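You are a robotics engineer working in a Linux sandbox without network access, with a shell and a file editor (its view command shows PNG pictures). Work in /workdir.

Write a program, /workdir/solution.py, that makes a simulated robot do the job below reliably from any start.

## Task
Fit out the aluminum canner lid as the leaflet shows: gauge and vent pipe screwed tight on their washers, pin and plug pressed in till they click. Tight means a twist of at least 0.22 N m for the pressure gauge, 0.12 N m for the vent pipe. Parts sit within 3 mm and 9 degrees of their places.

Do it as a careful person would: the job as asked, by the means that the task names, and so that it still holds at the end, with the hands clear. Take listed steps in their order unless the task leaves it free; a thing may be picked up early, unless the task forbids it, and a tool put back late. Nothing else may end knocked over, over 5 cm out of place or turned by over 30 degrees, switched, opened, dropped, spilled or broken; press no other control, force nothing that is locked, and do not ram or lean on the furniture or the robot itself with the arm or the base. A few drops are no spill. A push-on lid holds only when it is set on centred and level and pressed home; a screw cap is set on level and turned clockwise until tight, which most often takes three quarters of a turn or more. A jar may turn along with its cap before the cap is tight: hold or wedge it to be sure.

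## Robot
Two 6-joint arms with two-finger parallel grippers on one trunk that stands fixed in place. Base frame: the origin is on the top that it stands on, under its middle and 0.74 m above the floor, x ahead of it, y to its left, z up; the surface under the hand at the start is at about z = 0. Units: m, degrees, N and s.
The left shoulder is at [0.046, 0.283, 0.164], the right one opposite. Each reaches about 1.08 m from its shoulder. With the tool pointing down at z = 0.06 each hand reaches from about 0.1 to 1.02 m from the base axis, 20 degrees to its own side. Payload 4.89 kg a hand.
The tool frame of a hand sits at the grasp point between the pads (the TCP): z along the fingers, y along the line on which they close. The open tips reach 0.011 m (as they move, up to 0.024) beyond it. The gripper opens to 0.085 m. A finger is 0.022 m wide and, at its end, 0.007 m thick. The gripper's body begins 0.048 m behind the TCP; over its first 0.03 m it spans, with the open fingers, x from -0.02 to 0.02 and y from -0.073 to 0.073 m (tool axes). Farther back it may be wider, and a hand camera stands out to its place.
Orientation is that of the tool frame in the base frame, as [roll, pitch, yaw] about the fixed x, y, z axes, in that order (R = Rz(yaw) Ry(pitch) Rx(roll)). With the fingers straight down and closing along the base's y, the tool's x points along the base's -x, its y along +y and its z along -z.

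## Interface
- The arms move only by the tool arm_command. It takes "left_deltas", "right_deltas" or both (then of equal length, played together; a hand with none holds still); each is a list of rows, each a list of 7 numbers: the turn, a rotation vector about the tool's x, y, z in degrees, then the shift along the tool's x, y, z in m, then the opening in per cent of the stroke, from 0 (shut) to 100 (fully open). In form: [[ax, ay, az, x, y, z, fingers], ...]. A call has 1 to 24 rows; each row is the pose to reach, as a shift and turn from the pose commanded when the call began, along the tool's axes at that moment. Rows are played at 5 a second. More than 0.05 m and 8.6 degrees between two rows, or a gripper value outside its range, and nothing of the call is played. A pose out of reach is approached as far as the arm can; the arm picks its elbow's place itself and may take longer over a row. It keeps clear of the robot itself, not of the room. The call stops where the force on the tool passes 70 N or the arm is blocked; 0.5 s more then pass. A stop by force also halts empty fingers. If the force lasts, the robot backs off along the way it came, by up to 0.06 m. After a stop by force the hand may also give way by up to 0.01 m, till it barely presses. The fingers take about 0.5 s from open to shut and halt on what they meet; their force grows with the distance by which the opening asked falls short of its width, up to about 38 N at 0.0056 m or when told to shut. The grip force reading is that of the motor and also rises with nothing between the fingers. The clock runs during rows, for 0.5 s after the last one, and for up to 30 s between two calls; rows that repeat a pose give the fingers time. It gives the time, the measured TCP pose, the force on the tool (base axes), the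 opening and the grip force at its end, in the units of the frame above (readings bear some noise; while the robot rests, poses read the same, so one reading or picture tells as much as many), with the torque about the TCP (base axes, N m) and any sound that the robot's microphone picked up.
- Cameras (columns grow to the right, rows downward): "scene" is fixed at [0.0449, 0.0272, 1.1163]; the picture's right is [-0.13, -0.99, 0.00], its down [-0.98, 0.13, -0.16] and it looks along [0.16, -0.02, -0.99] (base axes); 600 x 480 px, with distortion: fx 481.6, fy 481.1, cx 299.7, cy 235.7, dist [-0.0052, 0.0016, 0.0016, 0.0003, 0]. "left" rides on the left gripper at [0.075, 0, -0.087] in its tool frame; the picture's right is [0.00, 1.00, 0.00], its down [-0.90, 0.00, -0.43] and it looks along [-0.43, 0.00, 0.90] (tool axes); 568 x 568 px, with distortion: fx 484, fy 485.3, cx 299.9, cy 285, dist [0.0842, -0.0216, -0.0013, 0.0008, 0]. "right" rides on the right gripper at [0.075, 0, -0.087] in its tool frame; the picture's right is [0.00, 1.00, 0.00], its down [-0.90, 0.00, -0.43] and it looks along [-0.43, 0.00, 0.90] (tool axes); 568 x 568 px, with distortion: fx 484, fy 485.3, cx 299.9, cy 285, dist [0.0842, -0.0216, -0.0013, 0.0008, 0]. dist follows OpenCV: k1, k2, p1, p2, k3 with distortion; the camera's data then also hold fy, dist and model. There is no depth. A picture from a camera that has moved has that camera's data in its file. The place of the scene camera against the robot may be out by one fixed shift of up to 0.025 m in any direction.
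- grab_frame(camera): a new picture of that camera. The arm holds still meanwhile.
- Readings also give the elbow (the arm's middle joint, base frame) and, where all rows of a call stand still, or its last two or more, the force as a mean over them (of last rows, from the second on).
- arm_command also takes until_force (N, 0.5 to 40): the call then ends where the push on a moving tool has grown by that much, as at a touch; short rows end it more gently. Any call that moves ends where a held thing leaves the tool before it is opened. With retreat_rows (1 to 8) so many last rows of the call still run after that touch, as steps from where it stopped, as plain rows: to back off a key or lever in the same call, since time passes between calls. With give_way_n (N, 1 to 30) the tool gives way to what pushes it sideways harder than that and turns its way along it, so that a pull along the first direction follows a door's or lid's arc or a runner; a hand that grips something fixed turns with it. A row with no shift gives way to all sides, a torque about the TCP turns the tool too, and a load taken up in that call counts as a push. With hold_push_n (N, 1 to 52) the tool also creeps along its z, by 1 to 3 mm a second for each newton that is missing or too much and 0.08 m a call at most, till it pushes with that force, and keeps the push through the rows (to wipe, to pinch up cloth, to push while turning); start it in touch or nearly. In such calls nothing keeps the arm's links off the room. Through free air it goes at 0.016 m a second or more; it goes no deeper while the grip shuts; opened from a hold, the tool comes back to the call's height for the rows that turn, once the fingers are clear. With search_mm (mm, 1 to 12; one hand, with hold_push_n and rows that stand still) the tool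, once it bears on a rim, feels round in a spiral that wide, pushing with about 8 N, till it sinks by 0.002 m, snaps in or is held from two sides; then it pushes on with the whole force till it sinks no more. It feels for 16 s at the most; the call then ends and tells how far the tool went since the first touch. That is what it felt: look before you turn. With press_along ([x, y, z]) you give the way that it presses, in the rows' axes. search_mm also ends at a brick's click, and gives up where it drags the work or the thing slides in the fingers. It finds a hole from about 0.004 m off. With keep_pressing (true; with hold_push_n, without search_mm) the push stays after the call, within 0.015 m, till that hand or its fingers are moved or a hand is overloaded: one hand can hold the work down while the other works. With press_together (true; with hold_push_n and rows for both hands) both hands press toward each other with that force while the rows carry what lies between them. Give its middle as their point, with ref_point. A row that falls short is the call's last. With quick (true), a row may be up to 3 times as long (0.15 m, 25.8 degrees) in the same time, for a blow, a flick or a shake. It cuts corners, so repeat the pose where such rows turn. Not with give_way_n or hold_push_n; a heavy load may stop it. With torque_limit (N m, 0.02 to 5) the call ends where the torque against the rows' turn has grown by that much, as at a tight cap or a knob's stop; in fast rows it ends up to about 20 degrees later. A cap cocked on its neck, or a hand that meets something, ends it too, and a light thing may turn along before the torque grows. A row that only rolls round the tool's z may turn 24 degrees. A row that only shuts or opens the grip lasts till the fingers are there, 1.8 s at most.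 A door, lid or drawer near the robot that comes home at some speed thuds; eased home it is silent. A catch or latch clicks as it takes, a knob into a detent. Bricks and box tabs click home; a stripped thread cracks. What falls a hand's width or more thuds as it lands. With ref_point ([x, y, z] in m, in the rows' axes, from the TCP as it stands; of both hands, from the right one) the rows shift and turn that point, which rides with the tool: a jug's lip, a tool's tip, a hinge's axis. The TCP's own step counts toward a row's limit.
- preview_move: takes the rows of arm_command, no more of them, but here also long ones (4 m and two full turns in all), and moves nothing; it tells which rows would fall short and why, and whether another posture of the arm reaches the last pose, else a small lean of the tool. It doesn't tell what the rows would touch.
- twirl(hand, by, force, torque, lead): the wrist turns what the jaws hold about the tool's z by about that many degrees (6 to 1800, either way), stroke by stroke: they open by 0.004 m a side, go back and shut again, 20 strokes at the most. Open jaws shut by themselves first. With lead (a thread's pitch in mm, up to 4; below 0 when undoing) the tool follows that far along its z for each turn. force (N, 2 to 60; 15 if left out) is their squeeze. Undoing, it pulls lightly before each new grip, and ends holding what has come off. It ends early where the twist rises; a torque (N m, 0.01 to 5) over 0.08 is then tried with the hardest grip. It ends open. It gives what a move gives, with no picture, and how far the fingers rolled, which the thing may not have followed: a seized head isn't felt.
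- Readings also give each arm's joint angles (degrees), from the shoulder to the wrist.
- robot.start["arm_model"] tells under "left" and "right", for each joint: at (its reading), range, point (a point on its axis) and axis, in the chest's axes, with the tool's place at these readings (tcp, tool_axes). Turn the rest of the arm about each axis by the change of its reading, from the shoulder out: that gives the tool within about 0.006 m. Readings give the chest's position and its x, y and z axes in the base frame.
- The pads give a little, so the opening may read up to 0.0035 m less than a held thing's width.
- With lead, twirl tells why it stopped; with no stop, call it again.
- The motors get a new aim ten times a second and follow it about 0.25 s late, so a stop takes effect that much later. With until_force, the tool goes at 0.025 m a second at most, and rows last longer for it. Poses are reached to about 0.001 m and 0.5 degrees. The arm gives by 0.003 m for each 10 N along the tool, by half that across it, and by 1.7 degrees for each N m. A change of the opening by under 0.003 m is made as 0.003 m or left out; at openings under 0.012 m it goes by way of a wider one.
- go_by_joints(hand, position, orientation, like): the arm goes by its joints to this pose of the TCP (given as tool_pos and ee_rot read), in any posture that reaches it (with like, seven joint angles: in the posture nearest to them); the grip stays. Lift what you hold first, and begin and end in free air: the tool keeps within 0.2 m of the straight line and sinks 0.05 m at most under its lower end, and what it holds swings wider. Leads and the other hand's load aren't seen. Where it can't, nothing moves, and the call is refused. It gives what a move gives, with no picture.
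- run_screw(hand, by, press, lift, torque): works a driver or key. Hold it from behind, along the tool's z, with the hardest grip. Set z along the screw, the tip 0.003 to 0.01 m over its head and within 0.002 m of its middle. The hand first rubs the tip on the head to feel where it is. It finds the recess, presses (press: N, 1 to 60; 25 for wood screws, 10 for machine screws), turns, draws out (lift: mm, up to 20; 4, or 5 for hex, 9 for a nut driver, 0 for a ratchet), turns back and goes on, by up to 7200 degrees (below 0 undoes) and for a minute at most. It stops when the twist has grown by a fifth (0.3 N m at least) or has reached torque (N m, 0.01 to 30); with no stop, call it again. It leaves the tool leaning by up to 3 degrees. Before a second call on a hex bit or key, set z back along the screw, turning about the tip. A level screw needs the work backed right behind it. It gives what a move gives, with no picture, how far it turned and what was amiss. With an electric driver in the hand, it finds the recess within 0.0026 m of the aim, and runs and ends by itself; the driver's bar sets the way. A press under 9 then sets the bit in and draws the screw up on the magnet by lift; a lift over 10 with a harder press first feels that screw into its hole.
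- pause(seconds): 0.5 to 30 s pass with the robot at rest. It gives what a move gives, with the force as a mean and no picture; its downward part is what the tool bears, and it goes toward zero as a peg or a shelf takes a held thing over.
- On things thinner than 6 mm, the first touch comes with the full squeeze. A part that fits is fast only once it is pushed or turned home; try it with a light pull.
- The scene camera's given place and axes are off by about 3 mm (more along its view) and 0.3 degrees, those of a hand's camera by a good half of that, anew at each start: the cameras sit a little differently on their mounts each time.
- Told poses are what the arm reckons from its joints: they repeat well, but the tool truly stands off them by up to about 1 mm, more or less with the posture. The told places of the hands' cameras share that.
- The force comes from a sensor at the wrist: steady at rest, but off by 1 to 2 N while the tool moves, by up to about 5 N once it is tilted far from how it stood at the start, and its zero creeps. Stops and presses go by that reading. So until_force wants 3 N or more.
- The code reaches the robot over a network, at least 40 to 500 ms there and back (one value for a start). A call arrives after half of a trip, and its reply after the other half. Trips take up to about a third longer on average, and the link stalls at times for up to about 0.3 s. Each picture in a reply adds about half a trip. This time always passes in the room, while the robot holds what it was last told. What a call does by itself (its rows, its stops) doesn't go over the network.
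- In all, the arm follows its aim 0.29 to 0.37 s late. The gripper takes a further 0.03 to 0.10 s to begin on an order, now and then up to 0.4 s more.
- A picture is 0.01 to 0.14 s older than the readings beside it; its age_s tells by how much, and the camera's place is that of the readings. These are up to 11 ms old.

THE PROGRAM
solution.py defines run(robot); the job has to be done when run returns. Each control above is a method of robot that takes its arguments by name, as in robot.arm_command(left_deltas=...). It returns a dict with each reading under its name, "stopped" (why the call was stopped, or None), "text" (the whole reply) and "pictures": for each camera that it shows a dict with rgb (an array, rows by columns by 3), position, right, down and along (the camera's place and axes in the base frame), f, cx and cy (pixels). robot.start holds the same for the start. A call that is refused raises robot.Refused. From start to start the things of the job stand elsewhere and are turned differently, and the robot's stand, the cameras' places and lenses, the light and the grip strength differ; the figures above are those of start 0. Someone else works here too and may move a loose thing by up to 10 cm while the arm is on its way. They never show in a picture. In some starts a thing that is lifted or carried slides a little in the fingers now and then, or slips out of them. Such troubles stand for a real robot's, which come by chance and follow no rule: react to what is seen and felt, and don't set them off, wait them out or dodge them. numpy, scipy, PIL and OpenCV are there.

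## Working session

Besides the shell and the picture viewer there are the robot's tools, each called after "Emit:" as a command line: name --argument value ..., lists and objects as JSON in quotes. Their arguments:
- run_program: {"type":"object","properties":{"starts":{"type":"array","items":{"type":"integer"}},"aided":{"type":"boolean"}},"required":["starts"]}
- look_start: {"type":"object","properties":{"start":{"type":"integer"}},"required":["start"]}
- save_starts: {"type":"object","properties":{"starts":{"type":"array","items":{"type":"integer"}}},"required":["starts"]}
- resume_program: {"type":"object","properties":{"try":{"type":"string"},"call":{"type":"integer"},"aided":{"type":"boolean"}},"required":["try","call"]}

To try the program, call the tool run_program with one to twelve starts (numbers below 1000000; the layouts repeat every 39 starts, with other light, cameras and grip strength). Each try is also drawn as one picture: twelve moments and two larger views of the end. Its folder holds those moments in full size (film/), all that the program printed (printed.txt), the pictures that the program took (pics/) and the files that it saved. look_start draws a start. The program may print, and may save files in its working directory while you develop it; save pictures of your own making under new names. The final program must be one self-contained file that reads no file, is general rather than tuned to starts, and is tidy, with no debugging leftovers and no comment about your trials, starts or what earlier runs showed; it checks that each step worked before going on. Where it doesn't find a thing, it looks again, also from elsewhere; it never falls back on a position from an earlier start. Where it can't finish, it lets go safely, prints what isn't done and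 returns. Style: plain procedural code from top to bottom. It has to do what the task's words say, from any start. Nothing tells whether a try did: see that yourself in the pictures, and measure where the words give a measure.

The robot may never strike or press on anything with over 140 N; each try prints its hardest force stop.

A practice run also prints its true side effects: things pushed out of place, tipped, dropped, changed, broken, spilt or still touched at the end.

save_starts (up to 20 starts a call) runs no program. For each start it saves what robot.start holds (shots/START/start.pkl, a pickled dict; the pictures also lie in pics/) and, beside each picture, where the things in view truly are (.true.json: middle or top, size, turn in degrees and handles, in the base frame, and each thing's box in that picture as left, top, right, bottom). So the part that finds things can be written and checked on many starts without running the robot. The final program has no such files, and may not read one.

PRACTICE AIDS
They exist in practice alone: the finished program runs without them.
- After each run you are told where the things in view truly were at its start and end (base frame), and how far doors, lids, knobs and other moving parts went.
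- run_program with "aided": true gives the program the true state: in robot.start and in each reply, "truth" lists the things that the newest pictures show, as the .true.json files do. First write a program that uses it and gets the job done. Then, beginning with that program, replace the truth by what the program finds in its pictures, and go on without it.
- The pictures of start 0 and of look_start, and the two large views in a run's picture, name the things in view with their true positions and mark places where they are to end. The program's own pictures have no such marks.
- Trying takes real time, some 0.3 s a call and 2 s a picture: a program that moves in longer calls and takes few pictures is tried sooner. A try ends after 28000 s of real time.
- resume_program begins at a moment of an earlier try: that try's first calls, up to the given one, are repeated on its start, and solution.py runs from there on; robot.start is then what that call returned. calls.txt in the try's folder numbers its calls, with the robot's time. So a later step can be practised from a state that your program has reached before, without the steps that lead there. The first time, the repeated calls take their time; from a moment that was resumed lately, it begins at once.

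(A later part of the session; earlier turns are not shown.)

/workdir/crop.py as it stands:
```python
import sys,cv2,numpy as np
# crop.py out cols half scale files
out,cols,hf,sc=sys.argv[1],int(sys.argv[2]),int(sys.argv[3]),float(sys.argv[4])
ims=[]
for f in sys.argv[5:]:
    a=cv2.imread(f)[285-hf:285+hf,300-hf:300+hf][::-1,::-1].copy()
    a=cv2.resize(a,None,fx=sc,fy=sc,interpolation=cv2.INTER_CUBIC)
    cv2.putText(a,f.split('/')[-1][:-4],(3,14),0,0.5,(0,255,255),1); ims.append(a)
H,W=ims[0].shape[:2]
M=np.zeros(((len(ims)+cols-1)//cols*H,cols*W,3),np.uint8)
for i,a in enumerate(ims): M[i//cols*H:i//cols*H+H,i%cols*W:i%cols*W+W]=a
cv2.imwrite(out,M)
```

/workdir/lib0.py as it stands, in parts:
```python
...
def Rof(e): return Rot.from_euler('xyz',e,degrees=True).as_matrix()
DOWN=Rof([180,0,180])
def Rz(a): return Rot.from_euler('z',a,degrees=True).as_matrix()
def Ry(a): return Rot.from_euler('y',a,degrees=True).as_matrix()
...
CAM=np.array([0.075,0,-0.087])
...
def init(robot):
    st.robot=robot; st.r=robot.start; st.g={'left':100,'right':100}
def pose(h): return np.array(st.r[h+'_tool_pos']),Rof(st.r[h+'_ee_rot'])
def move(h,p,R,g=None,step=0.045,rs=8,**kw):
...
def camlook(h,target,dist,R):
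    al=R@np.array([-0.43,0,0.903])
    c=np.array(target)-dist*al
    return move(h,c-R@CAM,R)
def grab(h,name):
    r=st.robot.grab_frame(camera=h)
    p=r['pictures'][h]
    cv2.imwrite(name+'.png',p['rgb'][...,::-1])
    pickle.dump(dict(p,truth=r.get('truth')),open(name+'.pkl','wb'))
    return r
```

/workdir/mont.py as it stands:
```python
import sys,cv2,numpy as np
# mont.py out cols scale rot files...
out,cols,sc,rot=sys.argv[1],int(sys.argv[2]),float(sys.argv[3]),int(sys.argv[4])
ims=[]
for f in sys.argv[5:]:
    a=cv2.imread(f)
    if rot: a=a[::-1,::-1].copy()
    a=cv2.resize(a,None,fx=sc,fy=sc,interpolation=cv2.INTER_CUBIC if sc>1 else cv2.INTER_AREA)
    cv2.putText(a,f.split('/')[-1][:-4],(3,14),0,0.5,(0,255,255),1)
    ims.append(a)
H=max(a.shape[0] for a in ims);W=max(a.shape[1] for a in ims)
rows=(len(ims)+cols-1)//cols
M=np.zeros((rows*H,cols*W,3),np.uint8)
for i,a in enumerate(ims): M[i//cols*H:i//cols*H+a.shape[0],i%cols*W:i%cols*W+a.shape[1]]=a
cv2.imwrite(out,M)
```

View /workdir/v/a.png

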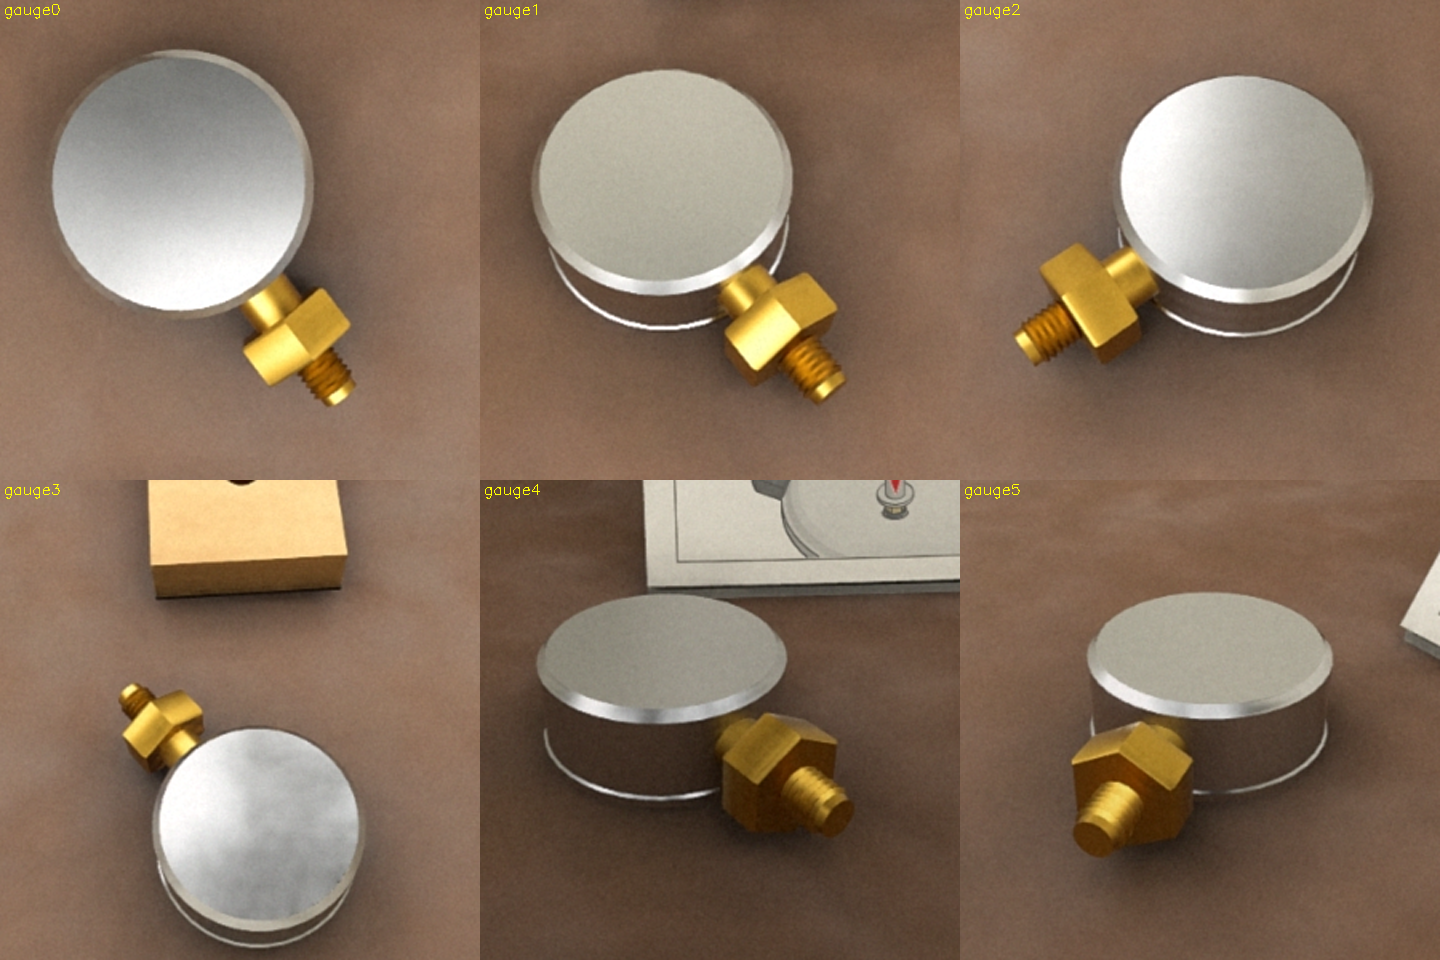

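View /workdir/v/b.png

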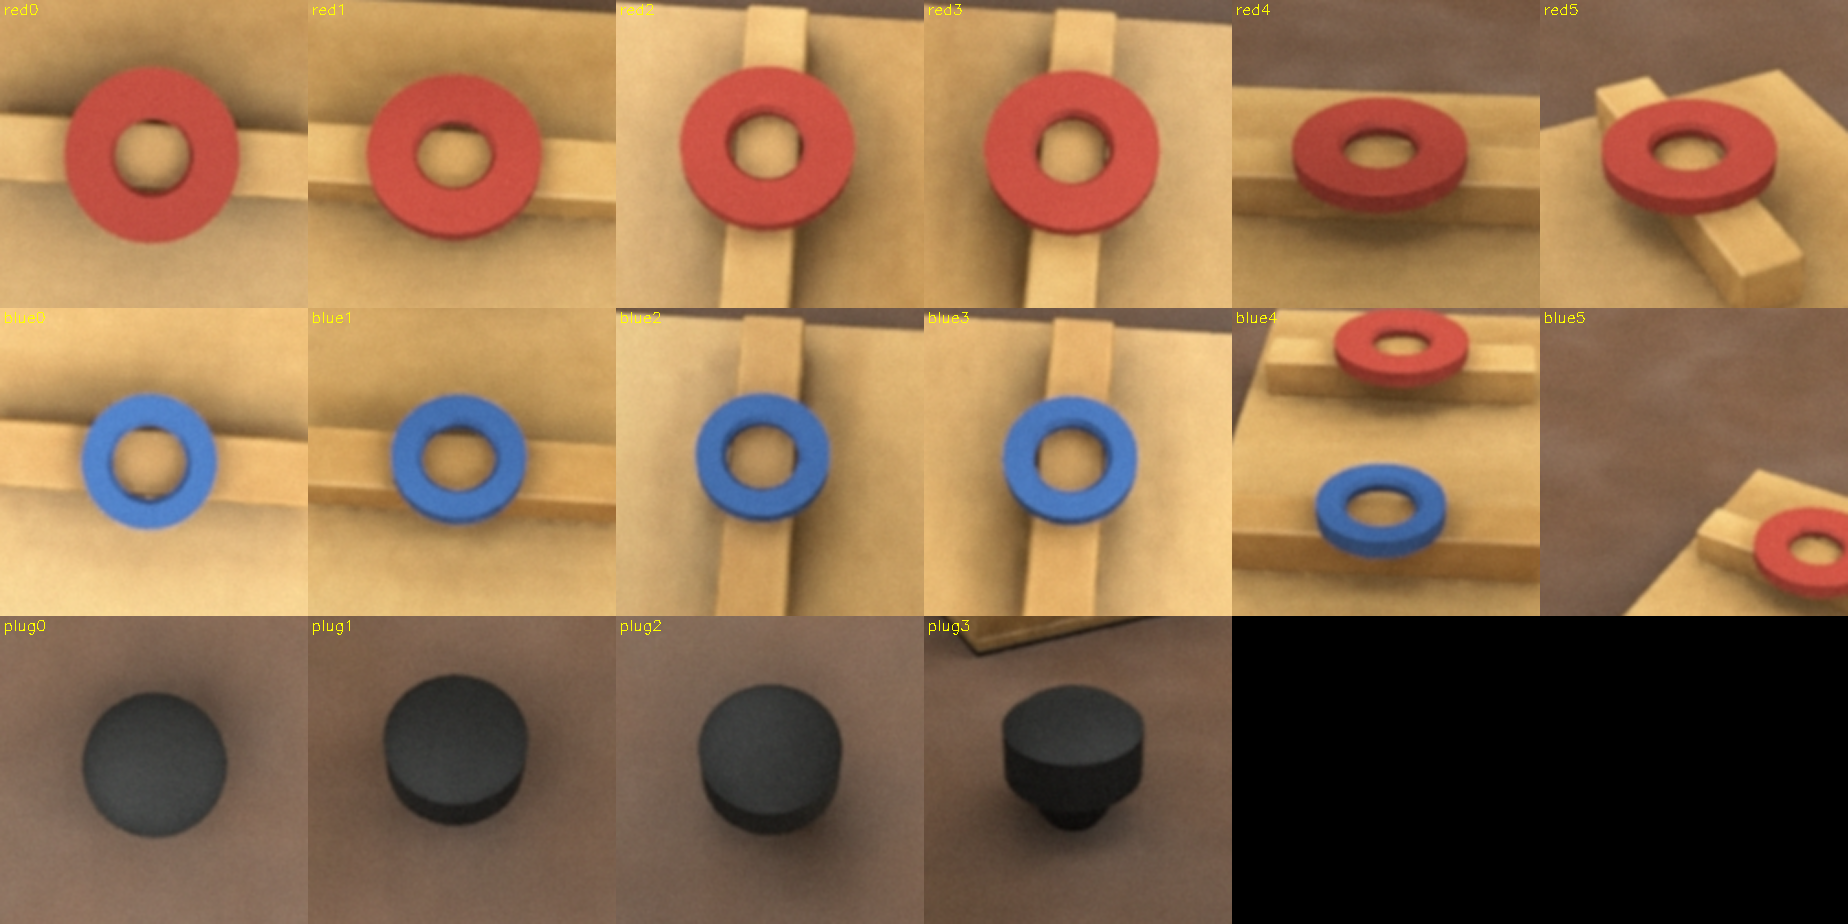

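View /workdir/v/c.png

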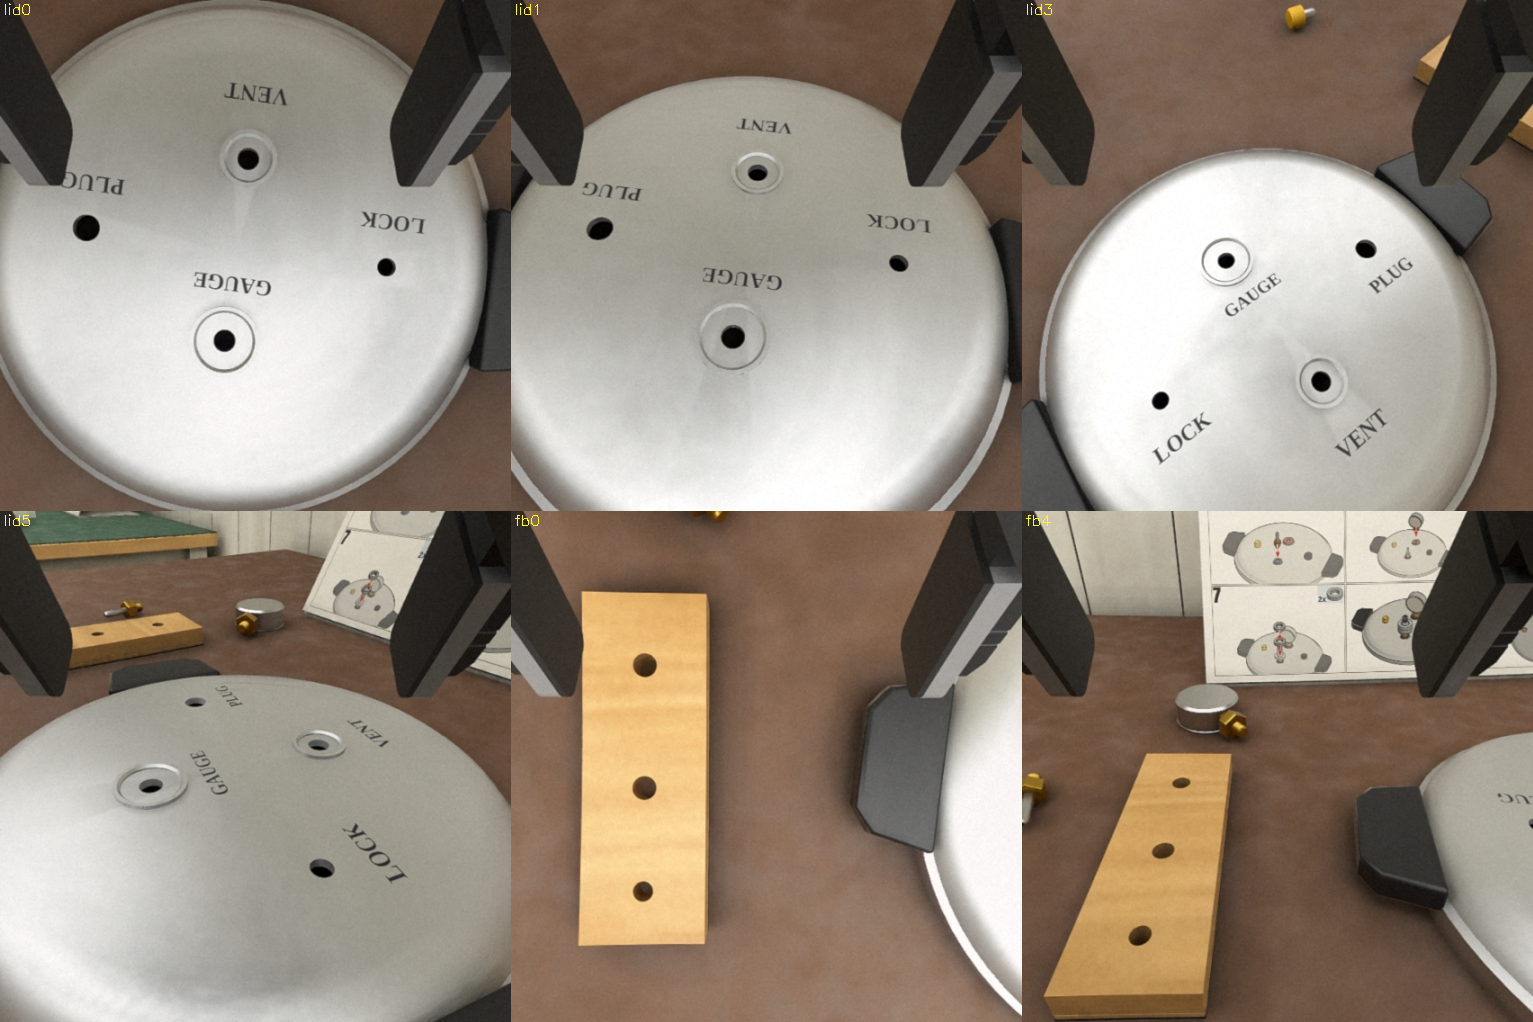

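```bash
cd /workdir; cat > e3.py <<'E'
def run(robot):
    init(robot)
    T={}
    def upd(r):
        for t in r.get('truth') or []:
            if t['name']=='weight ring' and t['centre'][0]<0.3: continue
            T[t['name']]=t
    upd(robot.start)
    h='right'
    p,R=pose(h); move(h,[0.40,-0.4,0.33],DOWN)
    h='left'
    move(h,[0.42,0.35,0.25],DOWN)
    def views(h,name,n,dist=0.15,specs=((0,25),(0,0),(90,0),(0,-30),(60,-35))):
        c=T[n]['centre']
        camlook(h,c,0.35,Ry(10)@DOWN); upd(grab(h,'tmp'))
        for k,(yaw,tilt) in enumerate(specs):
            c=T[n]['centre']
            R=Rz(yaw)@Ry(tilt)@DOWN
            al=R@np.array([-0.43,0,0.903]); p=np.array(c)-dist*al-R@CAM
            move(h,p+[0,0,0.04],R); move(h,p,R); upd(grab(h,f'{name}{k}'))
        move(h,np.array(c)+[0,0,0.15],DOWN)
    views(h,'vent','vent pipe',0.16)
    views(h,'pin','lock pin',0.16)
    views(h,'ring','weight ring',0.16)
    move(h,[0.42,0.45,0.3],DOWN)
    h='right'
    views(h,'reg','weight regulator',0.17,((0,25),(0,0),(-90,0),(-60,-30),(-60,-40)))
    views(h,'plug','safety plug',0.16,((0,25),(0,0),(-90,0),(-60,-30),(-60,-40)))
    views(h,'wb','washer block',0.25,((0,25),(0,0),(-60,-30)))
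E
cat lib0.py e3.py > solution.py
```

```text
(no output)
```

Emit:
run_program --starts '[1]' --aided true

```text
start 1: the program ran to its end; ended at 133 s after 105 calls; force stops 0; side effects: none; picture: runs/006_start1/film.png
truly, at the start (base frame, m): aluminum lid middle [0.347, -0.029, 0.016], turned 171.0 degrees; red washer middle [0.347, -0.312, 0.028], turned -61.0 degrees; blue washer middle [0.301, -0.337, 0.028], turned -61.0 degrees; weight regulator middle [0.212, -0.232, 0.024], turned 7.0 degrees; weight ring middle [0.176, 0.26, 0.005], turned -41.0 degrees; weight ring middle [0.538, 0.336, 0.005], turned -38.0 degrees; pressure gauge middle [0.284, 0.3, 0.012], turned -19.0 degrees; vent pipe middle [0.51, 0.206, 0.009], turned -30.0 degrees; lock pin middle [0.463, 0.196, 0.009], turned -65.0 degrees; safety plug middle [0.328, -0.471, 0.01], turned -159.0 degrees; leaflet middle [0.68, -0.051, 0.133], turned -85.0 degrees; fitting block middle [0.34, 0.2, 0.009], turned -90.0 degrees
truly, at the end (base frame, m): aluminum lid middle [0.347, -0.029, 0.016], turned 171.0 degrees; red washer middle [0.347, -0.312, 0.028], turned -61.0 degrees; blue washer middle [0.301, -0.337, 0.028], turned -61.0 degrees; weight regulator middle [0.212, -0.232, 0.024], turned 7.0 degrees; weight ring middle [0.176, 0.26, 0.005], turned -41.0 degrees; weight ring middle [0.538, 0.336, 0.005], turned -38.0 degrees; safety plug middle [0.328, -0.471, 0.01], turned -159.0 degrees; washer block middle [0.301, -0.337, 0.013], turned -61.0 degrees
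```

```bash
cd /workdir; R=runs/006_start1; cat $R/printed.txt | head; python3 crop.py v/a.png 5 90 2 $R/vent?.png $R/pin?.png $R/ring?.png $R/reg?.png $R/plug?.png
```

```text
(no output)
```

View /workdir/v/a.png

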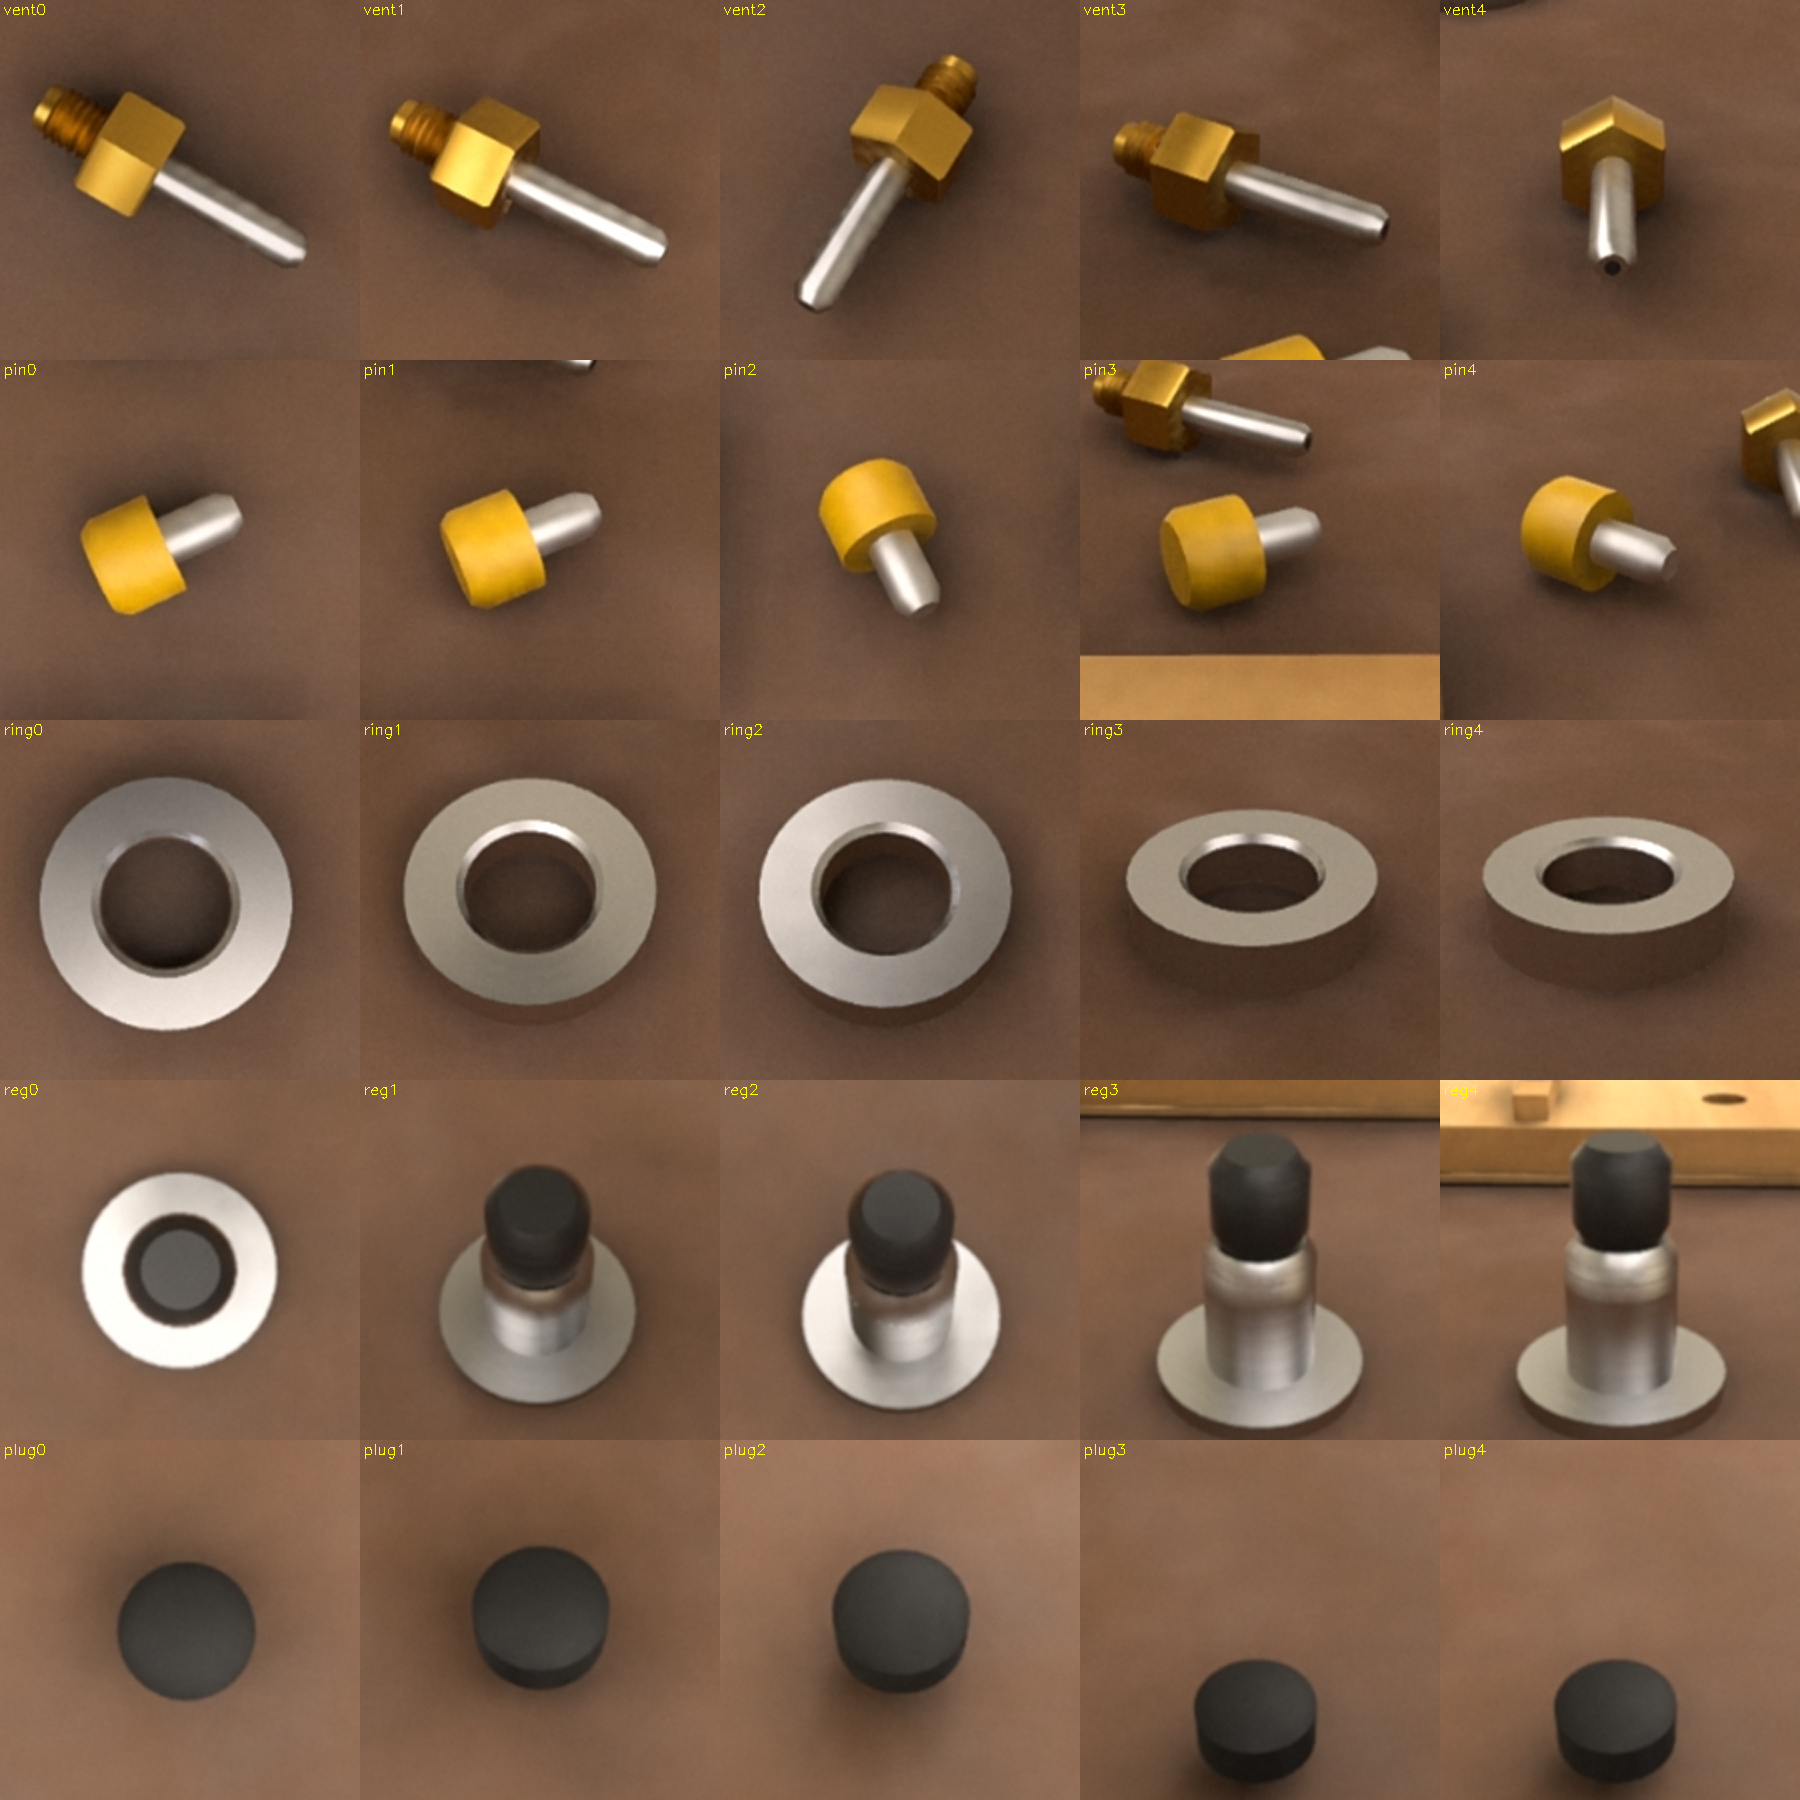

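```bash
cd /workdir; cat > t1.py <<'E'
import pickle,numpy as np,cv2
from lib0 import *
np.set_printoptions(precision=4,suppress=True,linewidth=150)
for h in ['left','right']:
  O=[];A=[]
  for s in range(40):
    d=pickle.load(open(f'shots/{s}/start.pkl','rb')); p=d['pictures'][h]
    R=np.array(d['arm_model'][h]['tool_axes']).T; R=Rof(d[h+'_ee_rot']); 
    o=R.T@(p['position']-np.array(d[h+'_tool_pos'])); C=R.T@np.array([p['right'],p['down'],p['along']]).T
    O.append(o);A.append(C[:,2])
    if s<6: print(h,s,o,C[:,2],C[:,0],p['cx'],p['cy'],p['fy'],p['dist'])
  print(np.mean(O,0),np.std(O,0),np.mean(A,0),np.std(A,0))
ims=[]
for s in range(12):
    d=pickle.load(open(f'shots/{s}/start.pkl','rb')); a=d['pictures']['left']['rgb'][...,::-1]
    c=np.hstack([a[330:450,50:170],a[330:450,440:560]]); c=cv2.resize(c,None,fx=2,fy=2)
    cv2.line(c,(0,60),(480,60),(0,255,0),1); cv2.line(c,(160,0),(160,240),(0,255,0),1);cv2.line(c,(310,0),(310,240),(0,255,0),1)
    ims.append(c)
cv2.imwrite('v/a.png',np.vstack([np.hstack(ims[i*3:i*3+3]) for i in range(4)]))
E
python3 t1.py
```

```text
left 0 [ 0.0761  0.0003 -0.0874] [-0.4302  0.0026  0.9027] [ 0.0007  1.     -0.0024] 299.9 285.0 485.3 [ 0.0842 -0.0216 -0.0013  0.0008  0.    ]
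left 1 [ 0.0758 -0.0001 -0.0873] [-0.4307 -0.0002  0.9025] [-0.0004  1.     -0.0001] 299.9 285.0 485.3 [ 0.0842 -0.0216 -0.0013  0.0008  0.    ]
left 2 [ 0.0759  0.0002 -0.0875] [-0.4309 -0.001   0.9024] [0.0005 1.     0.0014] 299.9 285.0 485.3 [ 0.0842 -0.0216 -0.0013  0.0008  0.    ]
left 3 [ 0.0745  0.0005 -0.0872] [-0.4313 -0.0001  0.9022] [0.0015 1.     0.0008] 299.9 285.0 485.3 [ 0.0842 -0.0216 -0.0013  0.0008  0.    ]
left 4 [ 0.0739  0.0001 -0.0875] [-0.4295  0.0013  0.903 ] [ 0.0004  1.     -0.0013] 299.9 285.0 485.3 [ 0.0842 -0.0216 -0.0013  0.0008  0.    ]
left 5 [ 0.0754 -0.001  -0.0875] [-0.4303 -0.0014  0.9027] [-0.0007  1.      0.0012] 299.9 285.0 485.3 [ 0.0842 -0.0216 -0.0013  0.0008  0.    ]
[ 0.0751  0.0001 -0.0873] [0.0008 0.0007 0.0002] [-0.4304  0.      0.9027] [0.0008 0.001  0.0004]
right 0 [ 0.0752 -0.0007 -0.0878] [-0.4303  0.0025  0.9028] [ 0.0004  1.     -0.0026] 299.9 285.0 485.3 [ 0.0842 -0.0216 -0.0013  0.0008  0.    ]
right 1 [ 0.0748 -0.0007 -0.0876] [-0.4294  0.0002  0.9031] [-0.0003  1.     -0.0003] 299.9 285.0 485.3 [ 0.0842 -0.0216 -0.0013  0.0008  0.    ]
right 2 [ 0.075  -0.0007 -0.0879] [-0.4314 -0.001   0.9021] [0.0001 1.     0.0012] 299.9 285.0 485.3 [ 0.0842 -0.0216 -0.0013  0.0008  0.    ]
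right 3 [ 0.0755  0.0004 -0.0878] [-0.4306 -0.0016  0.9026] [-0.0004  1.      0.0015] 299.9 285.0 485.3 [ 0.0842 -0.0216 -0.0013  0.0008  0.    ]
right 4 [ 0.0755  0.0002 -0.0878] [-0.4302  0.0008  0.9028] [ 0.0002  1.     -0.0007] 299.9 285.0 485.3 [ 0.0842 -0.0216 -0.0013  0.0008  0.    ]
right 5 [ 0.0743  0.0001 -0.0879] [-0.4297 -0.0015  0.9031] [-0.0008  1.      0.0012] 299.9 285.0 485.3 [ 0.0842 -0.0216 -0.0013  0.0008  0.    ]
[ 0.0751 -0.0001 -0.0878] [0.0004 0.0005 0.0002] [-0.4303  0.0001  0.9027] [0.0009 0.001  0.0004]
```

View /workdir/v/a.png

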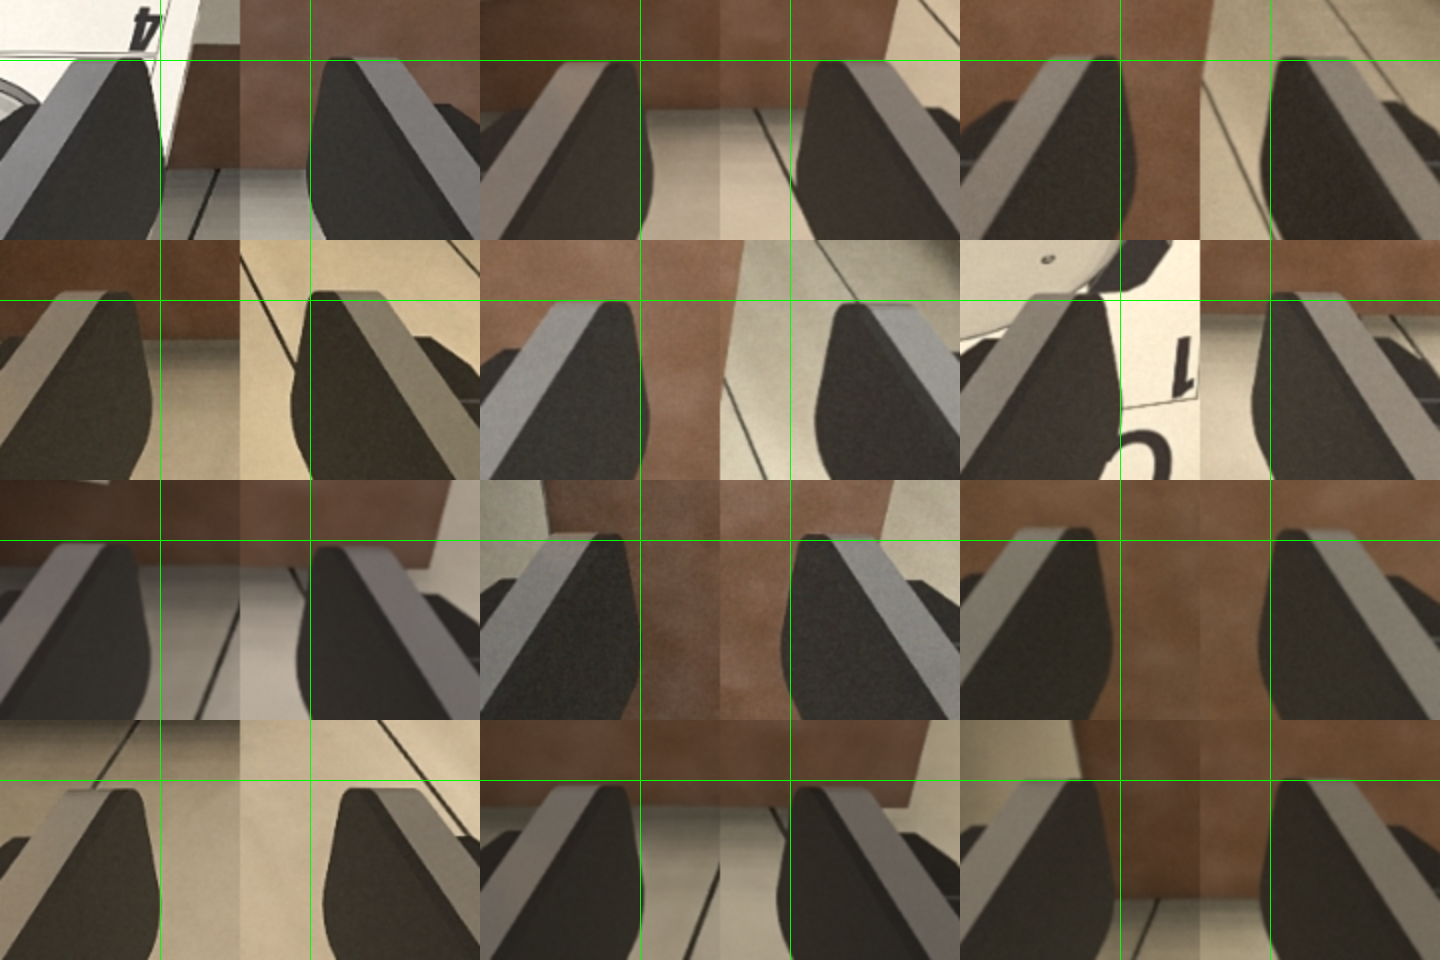

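```bash
cd /workdir; cat > t2.py <<'E'
import json,cv2,numpy as np
ims=[]
for s in [14,31,17,28,5,0,1,3,7,9,10,11,12,19,20,21,24,25,26,27,29,30,32,33,34,35,36,37]:
  for c in ['left','scene']:
    T=[t for t in json.load(open(f'shots/{s}/pics/000_{c}.true.json'))['things'] if t['name']=='pressure gauge']
    if T:
        t=T[0]; a=cv2.imread(f'shots/{s}/pics/000_{c}.png'); b=t['box']
        if t['tilt']!=90: print(s,t)
        x,y=(b[0]+b[2])/2,(b[1]+b[3])/2; r=int(max(b[2]-b[0],b[3]-b[1])*0.7)
        ims.append(cv2.putText(cv2.resize(cv2.getRectSubPix(a,(2*r,2*r),(x,y)),(160,160),interpolation=cv2.INTER_CUBIC),str(s),(2,12),0,0.5,(0,255,255)));break
while len(ims)%9: ims.append(ims[0]*0)
cv2.imwrite('v/a.png',np.vstack([np.hstack(ims[i:i+9]) for i in range(0,len(ims),9)]))
E
python3 t2.py; python3 mont.py v/b.png 5 0.6 0 shots/{20..38}/pics/000_scene.png
```

```text
Traceback (most recent call last):
  File "/workdir/t2.py", line 7, in <module>
    t=T[0]; a=cv2.imread(f'shots/{s}/pics/000_{c}.png'); b=t['box']
                                                           ~^^^^^^^
KeyError: 'box'
```

View /workdir/v/a.png

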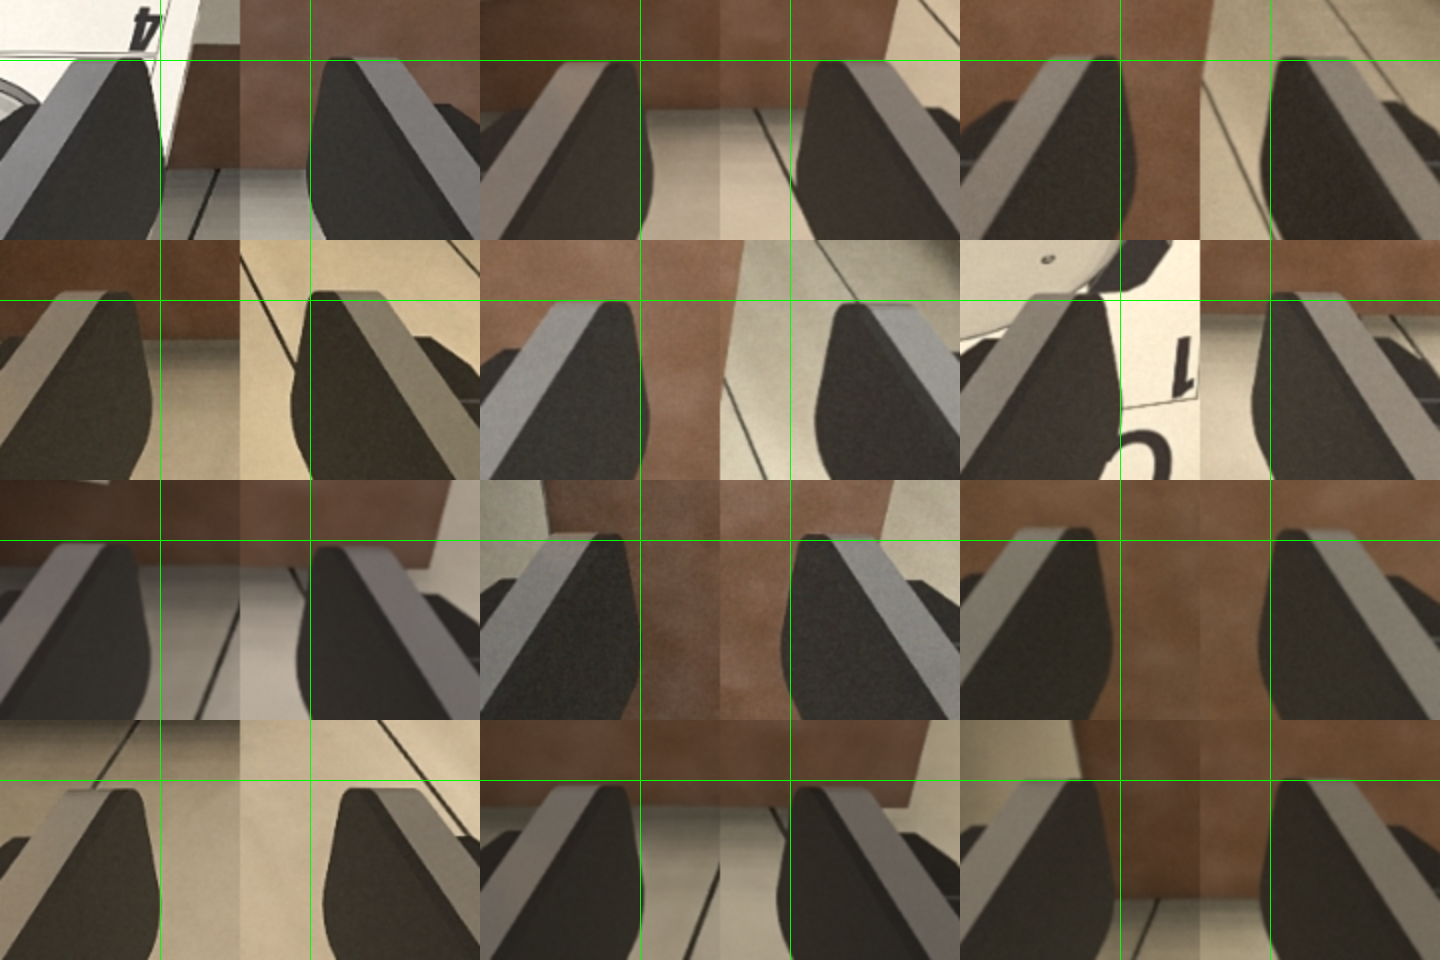

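View /workdir/v/b.png

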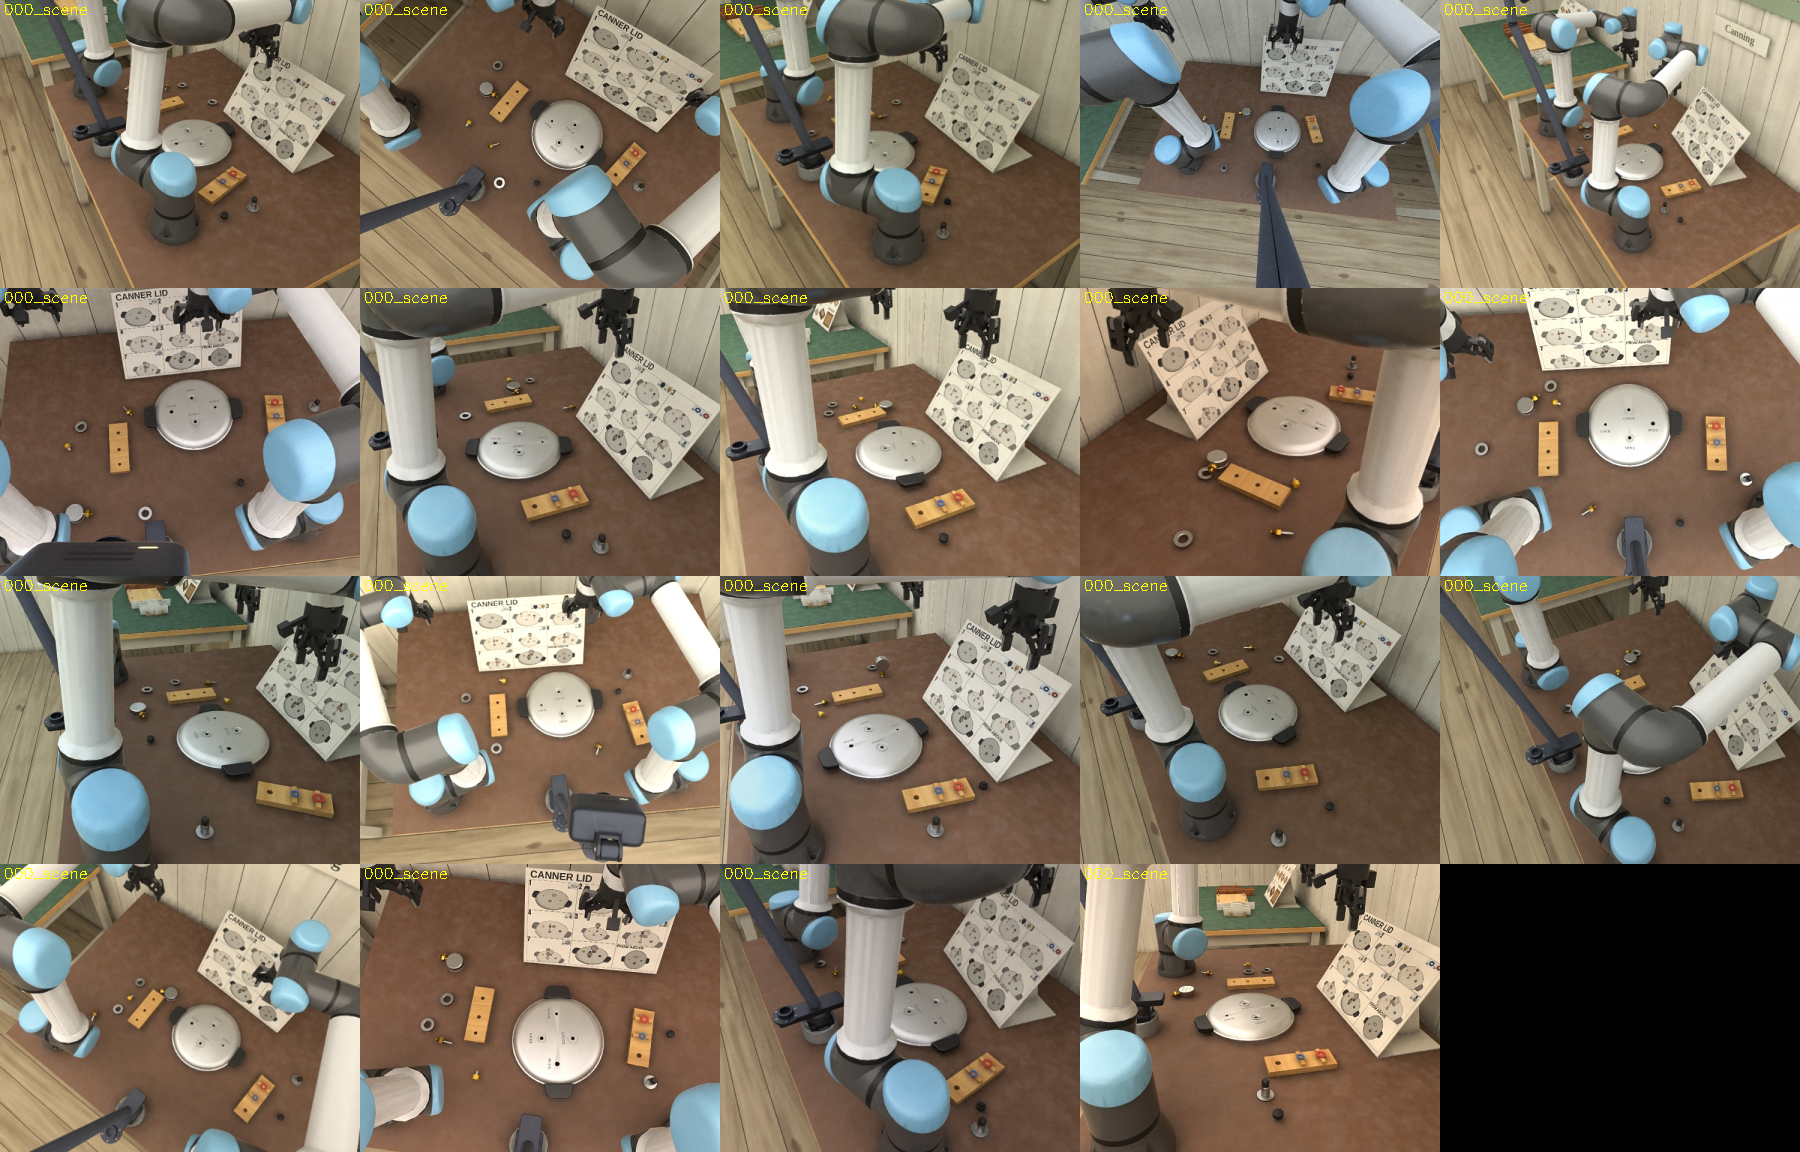

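```bash
cd /workdir; cat > t2.py <<'E'
import json,cv2,numpy as np
ims=[]
for s in [14,32,17,28,38,5,0,3,7,9,10,11,12,19,21,25,27,29,30,31,34,35,36,37]:
  for c in ['left','scene']:
    T=[t for t in json.load(open(f'shots/{s}/pics/000_{c}.true.json'))['things'] if t['name']=='pressure gauge' and 'box' in t]
    if T:
        t=T[0]; a=cv2.imread(f'shots/{s}/pics/000_{c}.png'); b=t['box']
        if t['tilt']!=90: print(s,t)
        x,y=(b[0]+b[2])/2,(b[1]+b[3])/2; r=int(max(b[2]-b[0],b[3]-b[1])*0.7)
        ims.append(cv2.putText(cv2.resize(cv2.getRectSubPix(a,(2*r,2*r),(x,y)),(160,160),interpolation=cv2.INTER_CUBIC),str(s),(2,12),0,0.5,(0,255,255)));break
while len(ims)%8: ims.append(ims[0]*0)
cv2.imwrite('v/a.png',np.vstack([np.hstack(ims[i:i+8]) for i in range(0,len(ims),8)]))
E
python3 t2.py
```

```text
14 {'name': 'pressure gauge', 'centre': [0.462, 0.187, 0.041], 'size': [0.055, 0.023, 0.081], 'yaw': -111.0, 'tilt': 0, 'foot_top_z': [0.0, 0.081], 'box': [266, 179, 278, 216]}
32 {'name': 'pressure gauge', 'centre': [0.465, 0.2, 0.041], 'size': [0.055, 0.023, 0.081], 'yaw': 175.0, 'tilt': 0, 'foot_top_z': [0.0, 0.081], 'box': [292, -18, 342, 32]}
17 {'name': 'pressure gauge', 'centre': [0.112, 0.277, 0.017], 'size': [0.055, 0.023, 0.081], 'yaw': 51.0, 'tilt': 98, 'foot_top_z': [0.0, 0.034], 'box': [185, 203, 214, 228]}
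28 {'name': 'pressure gauge', 'centre': [0.462, 0.187, 0.017], 'size': [0.055, 0.023, 0.081], 'yaw': 18.0, 'tilt': 98, 'foot_top_z': [0.0, 0.034], 'box': [166, -14, 278, 74]}
```

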